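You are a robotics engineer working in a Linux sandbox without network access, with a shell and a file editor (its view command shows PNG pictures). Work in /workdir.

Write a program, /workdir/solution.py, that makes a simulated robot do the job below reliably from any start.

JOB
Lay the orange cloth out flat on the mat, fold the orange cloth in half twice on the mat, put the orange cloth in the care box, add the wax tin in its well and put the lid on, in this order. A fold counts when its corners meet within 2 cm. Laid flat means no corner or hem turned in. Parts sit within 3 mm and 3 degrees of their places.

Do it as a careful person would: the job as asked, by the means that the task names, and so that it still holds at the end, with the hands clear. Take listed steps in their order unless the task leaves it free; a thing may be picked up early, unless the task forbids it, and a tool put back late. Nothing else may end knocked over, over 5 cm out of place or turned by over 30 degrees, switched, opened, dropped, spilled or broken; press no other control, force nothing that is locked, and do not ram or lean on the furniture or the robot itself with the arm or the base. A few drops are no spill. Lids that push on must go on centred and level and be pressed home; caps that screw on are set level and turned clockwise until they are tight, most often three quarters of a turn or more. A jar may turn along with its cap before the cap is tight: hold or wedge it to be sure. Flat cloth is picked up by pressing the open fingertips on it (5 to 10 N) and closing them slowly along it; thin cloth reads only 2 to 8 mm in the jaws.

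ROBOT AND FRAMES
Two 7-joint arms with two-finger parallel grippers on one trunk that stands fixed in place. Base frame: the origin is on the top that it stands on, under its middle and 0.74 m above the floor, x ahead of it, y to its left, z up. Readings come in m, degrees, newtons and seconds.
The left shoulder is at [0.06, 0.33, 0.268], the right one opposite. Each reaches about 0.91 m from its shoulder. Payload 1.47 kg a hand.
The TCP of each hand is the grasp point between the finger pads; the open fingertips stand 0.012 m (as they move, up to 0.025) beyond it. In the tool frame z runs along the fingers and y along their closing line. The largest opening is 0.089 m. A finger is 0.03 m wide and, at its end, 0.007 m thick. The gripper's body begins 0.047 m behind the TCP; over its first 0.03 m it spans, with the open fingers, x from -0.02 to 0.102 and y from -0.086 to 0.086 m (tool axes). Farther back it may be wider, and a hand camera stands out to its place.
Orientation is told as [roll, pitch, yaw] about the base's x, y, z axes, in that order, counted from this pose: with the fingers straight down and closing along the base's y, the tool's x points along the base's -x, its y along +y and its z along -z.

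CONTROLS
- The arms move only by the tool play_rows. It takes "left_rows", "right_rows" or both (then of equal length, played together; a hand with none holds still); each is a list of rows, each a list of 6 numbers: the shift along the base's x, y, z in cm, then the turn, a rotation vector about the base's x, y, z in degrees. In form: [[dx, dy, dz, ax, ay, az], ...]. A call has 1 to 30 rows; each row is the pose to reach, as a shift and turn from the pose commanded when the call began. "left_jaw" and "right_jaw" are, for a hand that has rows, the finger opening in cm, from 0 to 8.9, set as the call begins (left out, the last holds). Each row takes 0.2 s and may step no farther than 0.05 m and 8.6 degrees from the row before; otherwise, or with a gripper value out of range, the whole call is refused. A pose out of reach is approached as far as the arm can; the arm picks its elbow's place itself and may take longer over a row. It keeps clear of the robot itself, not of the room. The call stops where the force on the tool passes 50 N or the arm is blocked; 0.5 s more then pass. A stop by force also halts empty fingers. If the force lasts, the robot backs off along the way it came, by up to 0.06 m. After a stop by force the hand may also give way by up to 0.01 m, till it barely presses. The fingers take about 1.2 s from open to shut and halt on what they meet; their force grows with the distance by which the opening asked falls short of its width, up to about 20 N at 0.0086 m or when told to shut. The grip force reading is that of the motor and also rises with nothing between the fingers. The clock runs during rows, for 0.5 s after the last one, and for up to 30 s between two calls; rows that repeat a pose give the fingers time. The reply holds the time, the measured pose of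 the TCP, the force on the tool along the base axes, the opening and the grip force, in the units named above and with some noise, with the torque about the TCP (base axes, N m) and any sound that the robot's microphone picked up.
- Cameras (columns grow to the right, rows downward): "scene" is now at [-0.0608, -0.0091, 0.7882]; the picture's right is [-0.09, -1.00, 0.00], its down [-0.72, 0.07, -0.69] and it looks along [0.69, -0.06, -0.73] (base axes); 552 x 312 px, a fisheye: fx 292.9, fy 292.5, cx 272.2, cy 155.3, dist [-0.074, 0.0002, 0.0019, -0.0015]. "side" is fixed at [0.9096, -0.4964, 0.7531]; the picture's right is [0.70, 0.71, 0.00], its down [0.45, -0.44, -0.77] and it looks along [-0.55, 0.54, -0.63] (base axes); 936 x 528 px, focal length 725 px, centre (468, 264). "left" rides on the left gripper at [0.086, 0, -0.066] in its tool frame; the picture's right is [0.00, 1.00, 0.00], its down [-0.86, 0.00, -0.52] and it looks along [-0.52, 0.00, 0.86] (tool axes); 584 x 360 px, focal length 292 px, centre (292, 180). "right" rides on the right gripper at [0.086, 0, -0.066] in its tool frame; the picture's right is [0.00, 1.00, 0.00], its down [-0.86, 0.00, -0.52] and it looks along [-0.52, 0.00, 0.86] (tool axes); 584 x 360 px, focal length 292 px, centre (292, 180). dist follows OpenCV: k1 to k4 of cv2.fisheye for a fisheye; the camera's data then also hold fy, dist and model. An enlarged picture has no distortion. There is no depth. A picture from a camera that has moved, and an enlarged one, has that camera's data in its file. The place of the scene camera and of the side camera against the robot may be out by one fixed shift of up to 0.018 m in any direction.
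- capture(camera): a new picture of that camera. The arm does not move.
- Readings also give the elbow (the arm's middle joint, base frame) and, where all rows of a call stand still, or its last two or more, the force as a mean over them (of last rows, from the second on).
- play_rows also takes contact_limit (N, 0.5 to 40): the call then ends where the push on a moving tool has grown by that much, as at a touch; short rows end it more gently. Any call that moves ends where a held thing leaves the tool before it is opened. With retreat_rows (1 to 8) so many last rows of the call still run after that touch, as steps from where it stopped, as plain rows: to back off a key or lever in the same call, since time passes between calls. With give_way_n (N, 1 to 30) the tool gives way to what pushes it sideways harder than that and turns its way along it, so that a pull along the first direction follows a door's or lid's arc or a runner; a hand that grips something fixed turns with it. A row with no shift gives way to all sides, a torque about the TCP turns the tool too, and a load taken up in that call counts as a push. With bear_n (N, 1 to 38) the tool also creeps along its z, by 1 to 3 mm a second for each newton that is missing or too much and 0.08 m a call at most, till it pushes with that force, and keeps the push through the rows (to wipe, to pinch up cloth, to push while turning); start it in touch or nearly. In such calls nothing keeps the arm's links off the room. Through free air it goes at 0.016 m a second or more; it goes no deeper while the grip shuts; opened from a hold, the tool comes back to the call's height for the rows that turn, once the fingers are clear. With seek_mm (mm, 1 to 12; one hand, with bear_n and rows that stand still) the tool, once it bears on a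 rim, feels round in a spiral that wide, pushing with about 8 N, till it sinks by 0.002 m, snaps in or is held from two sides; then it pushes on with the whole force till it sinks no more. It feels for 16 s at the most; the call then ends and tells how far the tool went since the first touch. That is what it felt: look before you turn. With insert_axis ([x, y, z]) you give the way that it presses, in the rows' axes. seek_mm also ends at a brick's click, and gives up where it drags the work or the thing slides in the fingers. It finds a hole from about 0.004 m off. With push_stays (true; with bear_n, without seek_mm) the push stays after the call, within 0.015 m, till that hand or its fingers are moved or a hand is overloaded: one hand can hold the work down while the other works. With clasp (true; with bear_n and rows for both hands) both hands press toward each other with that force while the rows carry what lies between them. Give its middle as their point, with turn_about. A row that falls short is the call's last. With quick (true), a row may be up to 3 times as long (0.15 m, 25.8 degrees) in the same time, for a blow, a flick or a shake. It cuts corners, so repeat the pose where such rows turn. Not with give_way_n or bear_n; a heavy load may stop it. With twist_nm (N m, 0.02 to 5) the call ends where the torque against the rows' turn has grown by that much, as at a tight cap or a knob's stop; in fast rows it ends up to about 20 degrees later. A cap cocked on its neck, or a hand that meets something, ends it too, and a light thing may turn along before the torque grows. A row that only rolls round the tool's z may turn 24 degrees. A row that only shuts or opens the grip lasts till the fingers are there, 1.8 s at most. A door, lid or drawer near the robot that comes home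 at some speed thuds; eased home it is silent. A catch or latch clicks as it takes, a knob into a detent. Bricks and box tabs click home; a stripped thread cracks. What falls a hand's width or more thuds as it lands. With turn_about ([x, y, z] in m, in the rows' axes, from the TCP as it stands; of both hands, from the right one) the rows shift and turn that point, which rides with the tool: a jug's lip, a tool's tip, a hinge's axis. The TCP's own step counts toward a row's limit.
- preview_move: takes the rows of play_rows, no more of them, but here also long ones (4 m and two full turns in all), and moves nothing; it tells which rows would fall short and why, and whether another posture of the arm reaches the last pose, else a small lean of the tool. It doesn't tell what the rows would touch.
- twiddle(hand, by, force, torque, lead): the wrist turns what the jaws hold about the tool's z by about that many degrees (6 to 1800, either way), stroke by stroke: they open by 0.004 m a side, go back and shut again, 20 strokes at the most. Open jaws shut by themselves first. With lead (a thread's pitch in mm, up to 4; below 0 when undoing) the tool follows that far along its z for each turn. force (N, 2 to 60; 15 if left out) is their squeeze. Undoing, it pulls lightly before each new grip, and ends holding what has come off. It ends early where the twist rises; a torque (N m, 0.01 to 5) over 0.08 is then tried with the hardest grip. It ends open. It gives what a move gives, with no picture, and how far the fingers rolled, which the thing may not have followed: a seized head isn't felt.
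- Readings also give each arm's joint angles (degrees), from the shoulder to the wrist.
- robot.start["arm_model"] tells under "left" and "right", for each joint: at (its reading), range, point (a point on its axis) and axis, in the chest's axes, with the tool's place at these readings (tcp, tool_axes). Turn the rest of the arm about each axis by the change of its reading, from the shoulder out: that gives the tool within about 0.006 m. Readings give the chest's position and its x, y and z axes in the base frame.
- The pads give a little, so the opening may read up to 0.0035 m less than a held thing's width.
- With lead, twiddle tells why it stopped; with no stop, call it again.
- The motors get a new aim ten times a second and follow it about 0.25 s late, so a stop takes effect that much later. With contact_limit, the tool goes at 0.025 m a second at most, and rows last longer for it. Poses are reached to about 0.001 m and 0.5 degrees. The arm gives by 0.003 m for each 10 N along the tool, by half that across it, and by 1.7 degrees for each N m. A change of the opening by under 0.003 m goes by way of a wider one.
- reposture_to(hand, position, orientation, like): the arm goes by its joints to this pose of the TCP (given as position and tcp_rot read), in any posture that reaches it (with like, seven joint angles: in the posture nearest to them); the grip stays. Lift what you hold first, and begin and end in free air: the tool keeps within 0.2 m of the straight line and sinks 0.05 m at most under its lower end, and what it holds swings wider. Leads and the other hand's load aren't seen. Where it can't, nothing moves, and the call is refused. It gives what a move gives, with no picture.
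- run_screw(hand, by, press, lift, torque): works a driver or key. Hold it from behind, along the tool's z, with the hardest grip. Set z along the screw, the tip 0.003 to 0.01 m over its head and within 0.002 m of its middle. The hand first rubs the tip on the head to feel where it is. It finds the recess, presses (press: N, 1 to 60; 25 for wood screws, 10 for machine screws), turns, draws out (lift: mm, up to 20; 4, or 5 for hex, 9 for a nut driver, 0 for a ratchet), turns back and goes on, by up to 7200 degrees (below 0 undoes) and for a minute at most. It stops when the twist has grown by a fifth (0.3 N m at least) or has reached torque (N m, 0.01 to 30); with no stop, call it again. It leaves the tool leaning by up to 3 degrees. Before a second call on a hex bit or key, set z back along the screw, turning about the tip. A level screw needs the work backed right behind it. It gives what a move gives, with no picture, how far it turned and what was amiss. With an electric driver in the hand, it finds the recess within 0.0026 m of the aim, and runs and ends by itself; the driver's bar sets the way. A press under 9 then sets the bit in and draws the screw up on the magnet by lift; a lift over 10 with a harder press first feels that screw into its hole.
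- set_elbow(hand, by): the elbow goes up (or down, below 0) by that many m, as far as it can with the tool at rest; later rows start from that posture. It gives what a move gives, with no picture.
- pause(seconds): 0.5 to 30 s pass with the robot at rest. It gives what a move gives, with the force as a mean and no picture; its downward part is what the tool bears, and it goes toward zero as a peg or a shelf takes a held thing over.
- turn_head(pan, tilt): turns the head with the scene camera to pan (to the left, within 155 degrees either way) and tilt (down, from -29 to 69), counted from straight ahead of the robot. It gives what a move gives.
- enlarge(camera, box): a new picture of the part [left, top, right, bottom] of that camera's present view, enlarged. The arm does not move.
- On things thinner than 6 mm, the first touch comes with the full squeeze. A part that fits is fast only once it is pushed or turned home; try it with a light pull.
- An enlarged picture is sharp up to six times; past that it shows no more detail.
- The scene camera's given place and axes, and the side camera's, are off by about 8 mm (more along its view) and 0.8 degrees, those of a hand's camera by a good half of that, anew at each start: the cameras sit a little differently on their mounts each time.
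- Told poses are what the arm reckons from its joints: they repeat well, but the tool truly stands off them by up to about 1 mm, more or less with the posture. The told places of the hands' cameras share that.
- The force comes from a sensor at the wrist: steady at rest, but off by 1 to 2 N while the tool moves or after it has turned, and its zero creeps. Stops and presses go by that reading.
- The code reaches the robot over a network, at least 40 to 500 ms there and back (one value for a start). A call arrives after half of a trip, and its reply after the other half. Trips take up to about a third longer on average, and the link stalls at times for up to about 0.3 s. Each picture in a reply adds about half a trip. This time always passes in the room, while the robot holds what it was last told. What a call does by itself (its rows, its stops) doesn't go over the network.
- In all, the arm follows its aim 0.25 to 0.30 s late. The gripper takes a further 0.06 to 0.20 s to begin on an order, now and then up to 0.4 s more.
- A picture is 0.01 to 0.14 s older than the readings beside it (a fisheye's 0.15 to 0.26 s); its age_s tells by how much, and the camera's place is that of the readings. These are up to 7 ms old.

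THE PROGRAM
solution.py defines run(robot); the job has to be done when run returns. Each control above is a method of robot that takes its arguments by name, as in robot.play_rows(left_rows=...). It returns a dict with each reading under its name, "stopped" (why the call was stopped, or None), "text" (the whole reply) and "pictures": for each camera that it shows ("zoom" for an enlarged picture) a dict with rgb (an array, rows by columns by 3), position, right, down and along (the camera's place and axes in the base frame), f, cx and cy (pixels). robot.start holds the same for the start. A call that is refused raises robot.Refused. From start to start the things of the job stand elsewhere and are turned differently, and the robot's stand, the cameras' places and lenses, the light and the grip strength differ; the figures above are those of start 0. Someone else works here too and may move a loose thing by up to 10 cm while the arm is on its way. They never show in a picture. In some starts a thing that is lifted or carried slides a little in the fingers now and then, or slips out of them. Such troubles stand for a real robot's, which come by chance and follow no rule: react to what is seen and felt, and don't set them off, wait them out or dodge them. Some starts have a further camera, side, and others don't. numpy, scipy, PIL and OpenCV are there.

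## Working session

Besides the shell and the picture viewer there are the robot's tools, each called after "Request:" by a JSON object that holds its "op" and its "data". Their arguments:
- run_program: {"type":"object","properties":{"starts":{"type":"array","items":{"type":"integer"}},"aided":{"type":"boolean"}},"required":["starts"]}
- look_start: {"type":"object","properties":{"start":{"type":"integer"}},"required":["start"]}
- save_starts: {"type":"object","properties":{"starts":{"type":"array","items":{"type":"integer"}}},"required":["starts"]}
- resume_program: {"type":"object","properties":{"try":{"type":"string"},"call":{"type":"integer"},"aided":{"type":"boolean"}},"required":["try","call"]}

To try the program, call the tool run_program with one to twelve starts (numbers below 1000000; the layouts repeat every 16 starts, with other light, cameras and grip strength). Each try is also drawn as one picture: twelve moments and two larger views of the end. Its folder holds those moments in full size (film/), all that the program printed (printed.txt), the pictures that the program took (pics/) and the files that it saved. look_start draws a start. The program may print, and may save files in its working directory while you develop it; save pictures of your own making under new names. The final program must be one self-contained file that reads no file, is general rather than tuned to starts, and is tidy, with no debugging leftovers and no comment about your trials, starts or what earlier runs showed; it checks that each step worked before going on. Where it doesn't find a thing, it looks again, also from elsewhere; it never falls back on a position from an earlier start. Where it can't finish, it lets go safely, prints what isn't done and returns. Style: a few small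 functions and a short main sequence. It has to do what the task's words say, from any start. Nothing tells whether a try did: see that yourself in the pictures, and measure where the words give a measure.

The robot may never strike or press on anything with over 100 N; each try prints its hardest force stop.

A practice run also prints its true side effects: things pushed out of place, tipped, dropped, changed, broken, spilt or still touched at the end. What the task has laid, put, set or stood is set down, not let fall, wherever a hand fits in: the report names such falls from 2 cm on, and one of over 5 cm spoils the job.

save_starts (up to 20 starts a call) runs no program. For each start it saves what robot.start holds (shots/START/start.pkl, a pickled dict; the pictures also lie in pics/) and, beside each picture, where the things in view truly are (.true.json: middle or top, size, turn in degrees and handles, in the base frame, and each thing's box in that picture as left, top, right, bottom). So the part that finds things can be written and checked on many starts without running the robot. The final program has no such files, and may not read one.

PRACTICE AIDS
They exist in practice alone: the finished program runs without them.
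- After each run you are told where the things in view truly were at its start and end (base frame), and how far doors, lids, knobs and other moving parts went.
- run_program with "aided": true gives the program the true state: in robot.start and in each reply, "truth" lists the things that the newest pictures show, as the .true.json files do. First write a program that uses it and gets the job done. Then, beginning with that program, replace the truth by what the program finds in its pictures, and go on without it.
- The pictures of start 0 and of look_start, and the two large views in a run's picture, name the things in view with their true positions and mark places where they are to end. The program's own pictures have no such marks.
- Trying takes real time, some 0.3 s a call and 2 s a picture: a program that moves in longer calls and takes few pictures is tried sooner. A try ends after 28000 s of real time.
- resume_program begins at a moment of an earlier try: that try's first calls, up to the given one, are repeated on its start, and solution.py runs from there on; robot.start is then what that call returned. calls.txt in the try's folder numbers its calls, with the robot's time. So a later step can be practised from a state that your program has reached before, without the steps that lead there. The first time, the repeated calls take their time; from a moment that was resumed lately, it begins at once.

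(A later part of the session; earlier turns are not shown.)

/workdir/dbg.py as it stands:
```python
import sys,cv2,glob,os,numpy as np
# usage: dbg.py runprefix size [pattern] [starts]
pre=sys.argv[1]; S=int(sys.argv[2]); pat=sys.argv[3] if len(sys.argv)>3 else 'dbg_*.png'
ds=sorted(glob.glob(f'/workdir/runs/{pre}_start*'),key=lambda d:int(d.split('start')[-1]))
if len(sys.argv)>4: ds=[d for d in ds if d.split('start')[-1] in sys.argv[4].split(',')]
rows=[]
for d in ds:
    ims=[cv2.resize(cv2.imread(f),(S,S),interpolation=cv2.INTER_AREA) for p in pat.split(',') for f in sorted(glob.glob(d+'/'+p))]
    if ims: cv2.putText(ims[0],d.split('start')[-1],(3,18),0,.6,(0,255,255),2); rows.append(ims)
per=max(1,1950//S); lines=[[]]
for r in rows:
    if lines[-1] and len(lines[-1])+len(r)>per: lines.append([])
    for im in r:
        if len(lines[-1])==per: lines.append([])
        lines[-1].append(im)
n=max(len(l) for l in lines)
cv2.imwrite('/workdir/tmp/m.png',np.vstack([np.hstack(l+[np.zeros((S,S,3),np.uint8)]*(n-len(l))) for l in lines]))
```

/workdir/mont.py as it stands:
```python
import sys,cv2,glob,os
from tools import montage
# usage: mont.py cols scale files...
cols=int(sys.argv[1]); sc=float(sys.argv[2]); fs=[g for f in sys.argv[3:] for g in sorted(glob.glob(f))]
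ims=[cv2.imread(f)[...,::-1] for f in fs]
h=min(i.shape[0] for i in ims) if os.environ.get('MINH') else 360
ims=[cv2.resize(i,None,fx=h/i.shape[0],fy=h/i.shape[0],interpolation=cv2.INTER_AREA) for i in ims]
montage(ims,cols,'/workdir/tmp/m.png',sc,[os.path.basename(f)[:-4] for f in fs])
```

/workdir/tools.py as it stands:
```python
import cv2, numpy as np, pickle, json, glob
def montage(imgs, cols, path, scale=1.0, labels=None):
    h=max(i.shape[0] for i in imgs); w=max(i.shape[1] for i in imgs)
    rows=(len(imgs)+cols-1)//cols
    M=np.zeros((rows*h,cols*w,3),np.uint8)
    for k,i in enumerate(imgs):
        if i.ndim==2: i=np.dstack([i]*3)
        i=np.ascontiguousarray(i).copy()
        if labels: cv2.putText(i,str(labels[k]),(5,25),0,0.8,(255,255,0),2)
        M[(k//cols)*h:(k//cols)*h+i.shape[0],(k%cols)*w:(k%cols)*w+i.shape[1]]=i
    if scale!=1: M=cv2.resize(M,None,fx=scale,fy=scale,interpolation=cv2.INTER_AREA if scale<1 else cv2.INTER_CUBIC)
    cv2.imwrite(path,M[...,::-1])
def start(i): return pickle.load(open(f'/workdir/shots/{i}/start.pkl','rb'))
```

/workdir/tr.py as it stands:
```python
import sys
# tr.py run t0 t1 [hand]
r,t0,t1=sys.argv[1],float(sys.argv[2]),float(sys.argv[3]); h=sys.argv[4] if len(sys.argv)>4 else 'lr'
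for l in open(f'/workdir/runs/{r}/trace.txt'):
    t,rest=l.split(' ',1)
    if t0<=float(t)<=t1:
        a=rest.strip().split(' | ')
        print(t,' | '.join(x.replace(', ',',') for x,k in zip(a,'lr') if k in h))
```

Request:
{"op": "run_program", "data": {"starts": [0,4,5,9,10,13], "aided": true}}

```text
start 0: the program ran to its end; ended at 377 s after 152 calls; force stops 0; side effects: none; picture: runs/031_start0/film.png
truly, at the start (base frame, m): orange cloth middle [0.223, -0.203, 0.02], its own corners [[0.155, -0.285, 0.001], [0.232, -0.215, 0.001], [0.22, -0.117, 0.001], [0.168, -0.154, 0.034]], 22% lying open; mat top [0.403, 0.064, 0.003], turned 45.0 degrees; care box top [0.681, 0.245, 0.005], turned 45.0 degrees; wax tin middle [0.056, -0.077, 0.016], turned 25.0 degrees; box lid middle [0.394, 0.484, 0.02], turned -58.0 degrees; oil flask middle [0.57, 0.312, 0.018], turned 45.0 degrees
truly, at the end (base frame, m): orange cloth middle [0.456, -0.002, 0.01], its own corners [[0.274, -0.035, 0.004], [0.411, 0.139, 0.014], [0.589, 0.071, 0.005], [0.397, -0.107, 0.012]], 60% lying open; mat top [0.403, 0.064, 0.003], turned 45.0 degrees; care box top [0.681, 0.245, 0.005], turned 45.0 degrees; wax tin middle [0.056, -0.077, 0.016], turned 25.0 degrees; box lid middle [0.394, 0.484, 0.02], turned -58.0 degrees; care box middle [0.66, 0.266, 0.028], turned 45.0 degrees; oil flask middle [0.57, 0.312, 0.018], turned 45.0 degrees
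the cloth did not come to lie flat

start 4: the program ran to its end; ended at 388 s after 156 calls; force stops 0; side effects: none; picture: runs/031_start4/film.png
truly, at the start (base frame, m): orange cloth middle [0.379, -0.179, 0.02], its own corners [[0.411, -0.291, 0.001], [0.414, -0.195, 0.004], [0.278, -0.149, 0.001], [0.458, -0.134, 0.001]], 28% lying open; mat top [0.29, 0.18, 0.003], turned 90.0 degrees; care box top [0.358, 0.505, 0.005], turned 90.0 degrees; wax tin middle [0.108, -0.1, 0.016], turned 55.0 degrees; box lid middle [-0.012, 0.545, 0.02], turned 16.0 degrees; care box middle [0.329, 0.505, 0.028], turned 90.0 degrees; oil flask middle [0.232, 0.474, 0.018], turned 90.0 degrees
truly, at the end (base frame, m): orange cloth middle [0.348, 0.245, 0.017], its own corners [[0.28, 0.104, 0.006], [0.313, 0.284, 0.027], [0.288, 0.287, 0.015], [0.394, 0.205, 0.004]], 30% lying open; mat top [0.29, 0.18, 0.003], turned 90.0 degrees; care box top [0.358, 0.505, 0.005], turned 90.0 degrees; wax tin middle [0.108, -0.1, 0.016], turned 55.0 degrees; box lid middle [-0.012, 0.545, 0.02], turned 16.0 degrees; oil flask middle [0.232, 0.474, 0.018], turned 90.0 degrees; care box middle [0.329, 0.505, 0.028], turned 90.0 degrees
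the cloth did not come to lie flat

start 5: the program ran to its end; ended at 266 s after 108 calls; force stops 0; side effects: none; picture: runs/031_start5/film.png
truly, at the start (base frame, m): orange cloth middle [0.236, -0.235, 0.024], its own corners [[0.205, -0.338, 0.001], [0.241, -0.246, 0.006], [0.192, -0.133, 0.001], [0.259, -0.289, 0.027]], 19% lying open; mat top [0.403, 0.064, 0.003], turned 45.0 degrees; care box top [0.681, 0.245, 0.005], turned 45.0 degrees; wax tin middle [0.091, -0.183, 0.016], turned 107.0 degrees; box lid middle [0.493, 0.57, 0.02], turned -161.0 degrees; oil flask middle [0.57, 0.312, 0.018], turned 45.0 degrees; care box middle [0.66, 0.266, 0.028], turned 45.0 degrees
truly, at the end (base frame, m): orange cloth middle [0.415, 0.057, 0.004], its own corners [[0.209, 0.052, 0.004], [0.416, 0.263, 0.004], [0.623, 0.056, 0.004], [0.422, -0.152, 0.004]], 100% lying open; mat top [0.403, 0.064, 0.003], turned 45.0 degrees; care box top [0.681, 0.245, 0.005], turned 45.0 degrees; wax tin middle [0.091, -0.183, 0.016], turned 107.0 degrees; box lid middle [0.493, 0.57, 0.02], turned -161.0 degrees
flat 8 266.0

start 9: the program ran to its end; ended at 281 s after 120 calls; force stops 1, the hardest at 56 N; side effects: none; picture: runs/031_start9/film.png
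truly, at the start (base frame, m): orange cloth middle [0.372, -0.189, 0.017], its own corners [[0.357, -0.3, 0.001], [0.364, -0.204, 0.001], [0.281, -0.125, 0.001], [0.492, -0.16, 0.001]], 33% lying open; mat top [0.29, 0.18, 0.003], turned 90.0 degrees; care box top [0.359, 0.505, 0.005], turned 90.0 degrees; wax tin middle [0.153, -0.107, 0.016], turned -87.0 degrees; box lid middle [0.009, 0.589, 0.02], turned 49.0 degrees; care box middle [0.329, 0.505, 0.028], turned 90.0 degrees; oil flask middle [0.233, 0.474, 0.018], turned 90.0 degrees
truly, at the end (base frame, m): orange cloth middle [0.343, 0.101, 0.011], its own corners [[0.466, 0.017, 0.018], [0.271, -0.036, 0.001], [0.196, 0.161, 0.013], [0.429, 0.2, 0.033]], 61% lying open; mat top [0.29, 0.18, 0.003], turned 90.0 degrees; care box top [0.359, 0.505, 0.005], turned 90.0 degrees; wax tin middle [0.153, -0.107, 0.016], turned -87.0 degrees; box lid middle [0.009, 0.589, 0.02], turned 49.0 degrees; oil flask middle [0.233, 0.474, 0.018], turned 90.0 degrees; care box middle [0.329, 0.505, 0.028], turned 90.0 degrees
the left hand did not get to its place stopped in row 19 (right hand): the force on the tool passed its limit at 56 N (the readings are from after the stop) (hand on the other arm); the commanded pose is now the measured one

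start 10: the program ran to its end; ended at 418 s after 160 calls; force stops 1, the hardest at 50 N; side effects: none; picture: runs/031_start10/film.png
truly, at the start (base frame, m): orange cloth middle [0.314, -0.096, 0.02], its own corners [[0.33, -0.219, 0.001], [0.349, -0.124, 0.001], [0.231, -0.045, 0.001], [0.348, -0.014, 0.004]], 23% lying open; mat top [0.29, 0.18, 0.003], turned 90.0 degrees; care box top [0.358, 0.505, 0.005], turned 90.0 degrees; wax tin middle [0.139, -0.157, 0.016], turned -67.0 degrees; box lid middle [0.008, 0.579, 0.02], turned -139.0 degrees; care box middle [0.329, 0.505, 0.028], turned 90.0 degrees; oil flask middle [0.232, 0.474, 0.018], turned 90.0 degrees
truly, at the end (base frame, m): orange cloth middle [0.338, 0.168, 0.013], its own corners [[0.268, 0.261, 0.004], [0.388, 0.024, 0.004], [0.364, 0.054, 0.004], [0.249, 0.251, 0.004]], 34% lying open; mat top [0.29, 0.18, 0.003], turned 90.0 degrees; care box top [0.358, 0.505, 0.005], turned 90.0 degrees; wax tin middle [0.139, -0.157, 0.016], turned -67.0 degrees; box lid middle [0.008, 0.579, 0.02], turned -139.0 degrees; oil flask middle [0.232, 0.474, 0.018], turned 90.0 degrees; care box middle [0.329, 0.505, 0.028], turned 90.0 degrees
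the cloth did not come to lie flat

start 13: the program ran to its end; ended at 401 s after 151 calls; force stops 0; side effects: none; picture: runs/031_start13/film.png
truly, at the start (base frame, m): orange cloth middle [0.349, -0.117, 0.021], its own corners [[0.431, -0.186, 0.001], [0.383, -0.111, 0.002], [0.252, -0.11, 0.001], [0.328, -0.058, 0.045]], 20% lying open; mat top [0.29, 0.18, 0.003], turned 90.0 degrees; care box top [0.359, 0.505, 0.005], turned 90.0 degrees; wax tin middle [0.055, -0.079, 0.016], turned 78.0 degrees; box lid middle [-0.011, 0.614, 0.02], turned 64.0 degrees; care box middle [0.329, 0.505, 0.028], turned 90.0 degrees; oil flask middle [0.233, 0.474, 0.018], turned 90.0 degrees
truly, at the end (base frame, m): orange cloth middle [0.395, 0.123, 0.013], its own corners [[0.457, -0.034, 0.009], [0.411, 0.231, 0.007], [0.304, 0.257, 0.01], [0.284, 0.012, 0.013]], 48% lying open; mat top [0.29, 0.18, 0.003], turned 90.0 degrees; care box top [0.359, 0.505, 0.005], turned 90.0 degrees; wax tin middle [0.055, -0.079, 0.016], turned 78.0 degrees; box lid middle [-0.011, 0.614, 0.02], turned 64.0 degrees; care box middle [0.329, 0.505, 0.028], turned 90.0 degrees; oil flask middle [0.233, 0.474, 0.018], turned 90.0 degrees
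the cloth did not come to lie flat
```

```bash
cd /workdir && python3 dbg.py 031 195 && for s in 0 4 9 10 13; do echo == $s; grep -v 'elbow\|own\|STOP.*changed by' runs/031_start$s/log.txt | sed -e 's/array(\[[^]]*\])//g' -e 's/\[[^][]*\], //g' | cut -c1-130 | tail -n +2 | tr '\n' ' ' | sed 's/#/\n#/g; s/  */ /g'; echo; done
```

```text
== 0

#0 call 21 t 49 trail share 0.194 pinch [(, 0.0077)] 59.5 
#1 call 35 t 80 trail share 0.262 pinch [(, 0.0031)] 95.2 
#2 call 50 t 115 diagonal 1.2 share 0.402 pinch [(, 0.0068), (, 0.0031)] 128.1 span 0.24679445320604065 0.270297610979476 taut [(, 0.0037), (, 0.0028)] 132.5 
#3 call 63 t 146 side 1.6 share 0.380 pinch [(, 0.0099), (, 0.0019)] 162.3 STOP 
#69 163.4 stopped in row 3 (right hand): the held thing left the tool; the commanded pose is now the measured one 
#4 call 78 t 185 diagonal 0.4 share 0.277 pinch [(, 0.0077), (, 0.004)] 200.3 span 0.2682371736533142 0.2965690390404736 taut [(, 0.0047), (, 0.004)] 204.9 
#5 call 92 t 218 side 0.9 share 0.416 pinch [(, 0.0047), (, 0.0124)] 232.6 span 0.20683836161240104 0.22211609175649008 taut [(, 0.0031), (, 0.0053)] 236.8 
#6 call 105 t 251 side 1.4 share 0.702 quad [0.2831 0.2266 0.2451 0.2459] [0.0131 0.0065 0.0066 0.0176] pinch [(, 0.0056), (, 0.0025)] 267.6 span 0.20213724787566 0.20919517658657635 taut [(, 0.0019), (, 0.0025)] 271.4 
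#7 call 119 t 288 side 0.6 share 0.528 pinch [(, 0.0), (, 0.0047)] 303.7 
#8 call 129 t 316 side 1.0 share 0.527 pinch [(, 0.0031), (, 0.0028)] 332.9 span 0.17763147797834802 0.18227625115193605 taut [(, 0.0028), (, 0.0028)] 336.6 
#9 call 142 t 353 side 1.3 share 0.563 pinch [(, 0.0031), (, 0.0121)] 365.4 span 0.20678235074887108 0.21114778599738562 taut [(, 0.0031), (, 0.0028)] 369.5 TROUBLE the cloth did not come to lie flat 
== 4

#0 call 18 t 41 trail share 0.266 pinch [(, 0.0067)] 51.8 
#1 call 31 t 73 trail share 0.292 pinch [(, 0.0025)] 88.0 
#2 call 45 t 111 diagonal 0.7 share 0.416 pinch [(, 0.0059), (, 0.0031)] 124.4 span 0.26698747898785163 0.2916452346829794 taut [(, 0.0036), (, 0.0031)] 129.5 
#3 call 59 t 145 side 2.1 share 0.389 pinch [(, 0.0011), (, 0.0031)] 161.1 STOP 
#65 162.2 stopped in row 3 (left hand): the held thing left the tool; the commanded pose is now the measured one 
#4 call 74 t 189 diagonal 0.5 share 0.325 pinch [(, 0.0036), (, 0.0036)] 203.1 span 0.31725633446093193 0.34197901199846803 taut [(, 0.0036), (, 0.0031)] 207.6 
#5 call 89 t 221 side 1.3 share 0.331 pinch [(, 0.0067), (, 0.0028)] 234.6 span 0.18069748845169775 0.18211771894015558 taut [(, 0.0048), (, 0.0025)] 238.5 
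#6 call 103 t 257 side 1.5 share 0.523 pinch [(, 0.0048), (, 0.0059)] 272.9 span 0.15388196051098404 0.1532512518538527 taut [(, 0.0036), (, 0.0028)] 276.7 
#7 call 117 t 294 side 1.1 share 0.505 pinch [(, 0.0045), (, 0.0036)] 306.6 span 0.2134788989283221 0.2290334626026976 taut [(, 0.0031), (, 0.0036)] 311.5 
#8 call 130 t 326 trail share 0.316 pinch [(, 0.0081)] 340.4 
#9 call 145 t 361 trail share 0.321 pinch [(, 0.0036)] 375.4 TROUBLE the cloth did not come to lie flat 
== 9

#0 call 20 t 44 trail share 0.309 pinch [(, 0.0032)] 57.4 
#1 call 34 t 80 diagonal 1.3 share 0.335 pinch [(, 0.0112), (, 0.0032)] 91.8 span 0.24116911283505563 0.2642456416764958 taut [(, 0.0027), (, 0.0027)] 96.2 
#2 call 48 t 113 trail share 0.286 pinch [(, 0.0041)] 130.8 
#3 call 64 t 152 diagonal 1.0 share 0.284 pinch [(, 0.0124), (, 0.006)] 169.7 span 0.24986053365711342 0.2615146728116372 taut [(, 0.0044), (, 0.0032)] 173.6 
#4 call 79 t 189 side 1.9 share 0.226 pinch [(, 0.0024), (, 0.0044)] 201.4 span 0.19308947119087191 0.2124134467729009 taut [(, 0.0024), (, 0.0032)] 205.9 
#5 call 93 t 221 side 2.7 share 0.441 pinch [(, 0.0036), (, 0.0044)] 232.4 span 0.15839431992997907 0.16698834779894464 taut [(, 0.0032), (, 0.0041)] 237.1 
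#6 call 108 t 252 side 0.9 share 0.588 pinch [(, 0.0124), (, 0.0)] 264.4 
#7 call 119 t 276 side 1.3 share 0.578 STOP 
#120 280.8 stopped in row 19 (right hand): the force on the tool passed its limit at 56 N (the readings are from after the TROUBLE the left hand did not get to its place stopped in row 19 (right hand): the force on the tool passed its limit at 56 N (the 
== 10

#0 call 17 t 43 trail share 0.208 pinch [(, 0.0067)] 61.6 
#1 call 34 t 87 trail share 0.274 pinch [(, 0.0039)] 106.9 
#2 call 49 t 130 diagonal 0.7 share 0.358 pinch [(, 0.0039), (, 0.0031)] 147.4 span 0.25718821208834536 0.2810079440909376 taut [(, 0.0039), (, 0.0031)] 152.1 
#3 call 63 t 168 side 2.4 share 0.357 pinch [(, 0.0059), (, 0.012)] 183.6 span 0.1959054289931051 0.1951374559946291 taut [(, 0.0039), (, 0.0039)] 187.9 
#4 call 76 t 202 side 0.5 share 0.473 pinch [(, 0.0031), (, 0.0025)] 221.2 span 0.21908049110108563 0.22371690276949818 taut [(, 0.0028), (, 0.0025)] 225.3 
#5 call 90 t 242 side 1.3 share 0.696 quad [0.2488 0.2751 0.2298 0.2362] [0.0105 0.0175 0.0112 0.0058] pinch [(, 0.0076), (, 0.0028)] 258.9 span 0.2120415988799026 0.224700764377557 taut [(, 0.002), (, 0.0028)] 263.2 
#6 call 104 t 277 side 1.2 share 0.620 quad [0.2377 0.2412 0.2183 0.2322] [0.0181 0.001 0.0167 0.0076] STOP 
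#111 293.6 stopped in row 1 (left hand): the force on the tool passed its limit at 50 N (the readings are from after the s pinch [(, 0.0028), (, 0.0031)] 293.6 span 0.18776282657998047 0.19291950891075363 taut [(, 0.0028), (, 0.0028)] 297.8 
#7 call 119 t 314 side 1.8 share 0.549 pinch [(, 0.0028), (, 0.0059)] 331.8 span 0.16809489457885815 0.17042886433873286 taut [(, 0.0028), (, 0.0045)] 335.9 
#8 call 134 t 352 side 2.0 share 0.335 pinch [(, 0.0028), (, 0.0104)] 367.6 span 0.16838683640059662 0.1944075112600203 taut [(, 0.0025), (, 0.0048)] 373.1 
#9 call 148 t 388 trail share 0.297 pinch [(, 0.0137)] 404.7 TROUBLE the cloth did not come to lie flat 
== 13

#0 call 21 t 50 trail share 0.189 pinch [(, 0.0051)] 61.9 
#1 call 34 t 85 trail share 0.255 pinch [(, 0.0021)] 103.8 
#2 call 48 t 125 diagonal 0.6 share 0.568 pinch [(, 0.0087), (, 0.0027)] 142.4 span 0.2576483708653978 0.29738723480022805 taut [(, 0.0027), (, 0.0027)] 147.4 
#3 call 61 t 162 side 2.6 share 0.326 pinch [(, 0.0129), (, 0.0027)] 177.9 span 0.17305256332268099 0.2211550465524081 taut [(, 0.0123), (, 0.0027)] 183.4 
#4 call 74 t 199 side 3.0 share 0.523 pinch [(, 0.0132), (, 0.0036)] 213.6 span 0.17698068634956163 0.18710015224178414 taut [(, 0.0069), (, 0.0024)] 218.2 
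#5 call 88 t 236 trail share 0.591 pinch [(, 0.0039)] 253.8 
#6 call 102 t 276 trail share 0.290 pinch [(, 0.0027)] 292.1 
#7 call 116 t 314 diagonal 1.5 share 0.415 pinch [(, 0.0036), (, 0.0036)] 329.8 span 0.23042084808168836 0.2591517156137028 taut [(, 0.0036), (, 0.0033)] 334.5 
#8 call 130 t 349 side 1.0 share 0.314 pinch [(, 0.0), (, 0.012)] 363.0 
#9 call 141 t 373 side 1.1 share 0.305 pinch [(, 0.0033), (, 0.0039)] 388.3 span 0.18544587658798845 0.19071229144997026 taut [(, 0.0027), (, 0.0039)] 392.6 TROUBLE the cloth did not come to lie flat 
```

View /workdir/tmp/m.png

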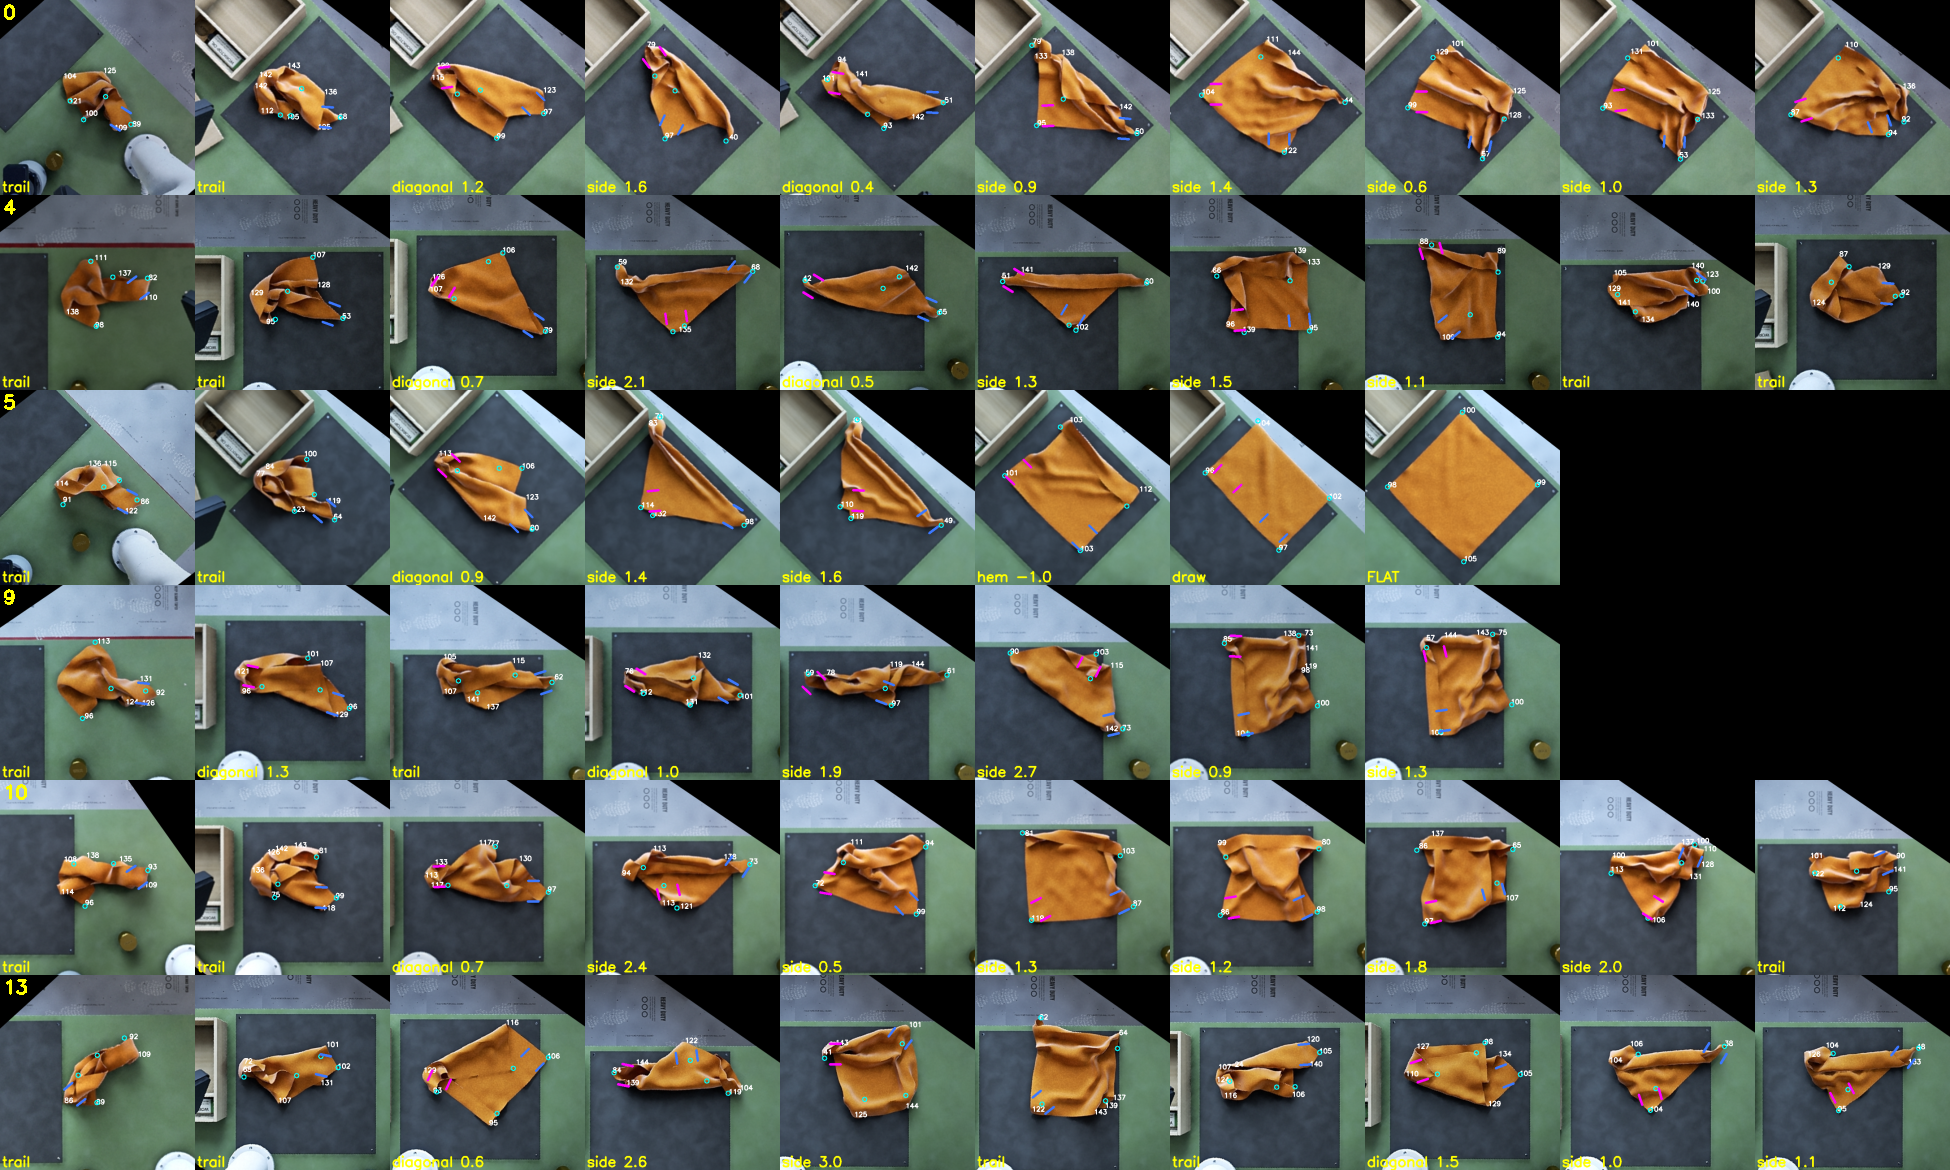

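```bash
cd /workdir && grep -A1 '^#[3-7]' runs/031_start4/log.txt | cut -c1-200; grep -A1 '^#[3-5]' runs/031_start5/log.txt | cut -c1-200; python3 tr.py 031_start4 207 215 | cut -c1-260; ls runs/031_start4/film; MINH=1 python3 mont.py 4 0.8 runs/031_start4/dbg_0[5-7].png runs/031_start10/dbg_0[5-6].png runs/031_start0/dbg_06.png runs/031_start5/dbg_0[35].png
```

```text
#3 call 59 t 145 side 2.1 share 0.389
   own  [[0.44, -0.061, 0.009], [0.273, 0.16, 0.004], [0.452, 0.314, 0.015], [0.289, 0.128, 0.007]] 0.41 0.043
--
#4 call 74 t 189 diagonal 0.5 share 0.325
   own  [[0.347, 0.317, 0.007], [0.357, 0.056, 0.01], [0.258, -0.055, 0.005], [0.325, 0.101, 0.005]] 0.35 0.038
--
#5 call 89 t 221 side 1.3 share 0.331
   own  [[0.417, 0.307, 0.004], [0.282, 0.104, 0.006], [0.413, -0.092, 0.013], [0.296, 0.123, 0.004]] 0.37 0.032
--
#6 call 103 t 257 side 1.5 share 0.523
   own  [[0.417, 0.212, 0.004], [0.261, 0.136, 0.004], [0.265, -0.045, 0.005], [0.404, 0.009, 0.005]] 0.54 0.035
--
#7 call 117 t 294 side 1.1 share 0.505
   own  [[0.29, 0.083, 0.004], [0.483, 0.19, 0.031], [0.408, 0.006, 0.007], [0.228, 0.007, 0.004]] 0.52 0.031
#3 call 59 t 146 side 1.4 share 0.446
   own  [[0.387, -0.163, 0.01], [0.436, 0.123, 0.004], [0.687, 0.07, 0.001], [0.414, 0.09, 0.007]] 0.47 0.04
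--
#4 call 69 t 170 side 1.6 share 0.438
   own  [[0.395, -0.16, 0.025], [0.446, 0.12, 0.004], [0.687, 0.073, 0.001], [0.414, 0.09, 0.008]] 0.46 0.029
--
#5 call 83 t 206 hem -1.0 share 0.756
   own  [[0.386, -0.118, 0.007], [0.605, 0.066, 0.004], [0.47, 0.22, 0.004], [0.263, 0.011, 0.009]] 0.76 0.03
207.6 [0.2098,0.2837,0.334] [-0.1,0.0,70.8] F[0.0,-1.2,-0.1] o0.0036 q[26.6,-64.8,-4.1,143.9,-3.8,100.8,-85.0] | [0.2109,-0.0633,0.3331] [-0.1,0.0,-102.3] F[-0.3,0.9,-0.3] o0.0031 q[32.7,-36.4,19.6,129.7,11.6,85.2,-29.9] #82
211.1 [0.4109,0.2808,0.0382] [-0.1,0.0,70.8] F[0.2,-0.8,-0.6] o0.0036 q[31.3,1.5,-23.1,152.9,1.3,25.7,-102.1] | [0.4109,-0.0604,0.039] [0.1,0.1,-102.5] F[-0.4,0.5,-0.1] o0.0031 q[20.9,14.8,16.1,134.6,-7.9,31.2,-34.2] #83
212.8 [0.4116,0.2812,0.0383] [-0.1,0.0,70.8] F[0.0,0.0,-0.1] o0.0451 q[31.2,1.5,-23.1,152.8,1.4,25.7,-102.3] | [0.4106,-0.0605,0.039] [0.2,0.1,-102.5] F[-0.2,-0.3,-0.2] o0.0456 q[21.0,14.8,16.1,134.7,-7.9,31.1,-34.2] #84
214.2 [0.4107,0.2818,0.1386] [-0.2,0.0,70.8] F[0.0,0.0,-0.4] o0.0451 q[29.0,-15.9,-21.2,148.3,-7.8,46.7,-95.3] | [0.4106,-0.0607,0.1396] [0.2,0.2,-102.5] F[0.0,0.0,0.3] o0.0456 q[19.3,1.5,18.3,130.9,-0.7,47.4,-39.4] #85
00_0s.png
01_21s.png
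02_52s.png
03_76s.png
04_93s.png
05_124s.png
06_150s.png
07_193s.png
08_230s.png
09_270s.png
10_334s.png
11_388s.png
```

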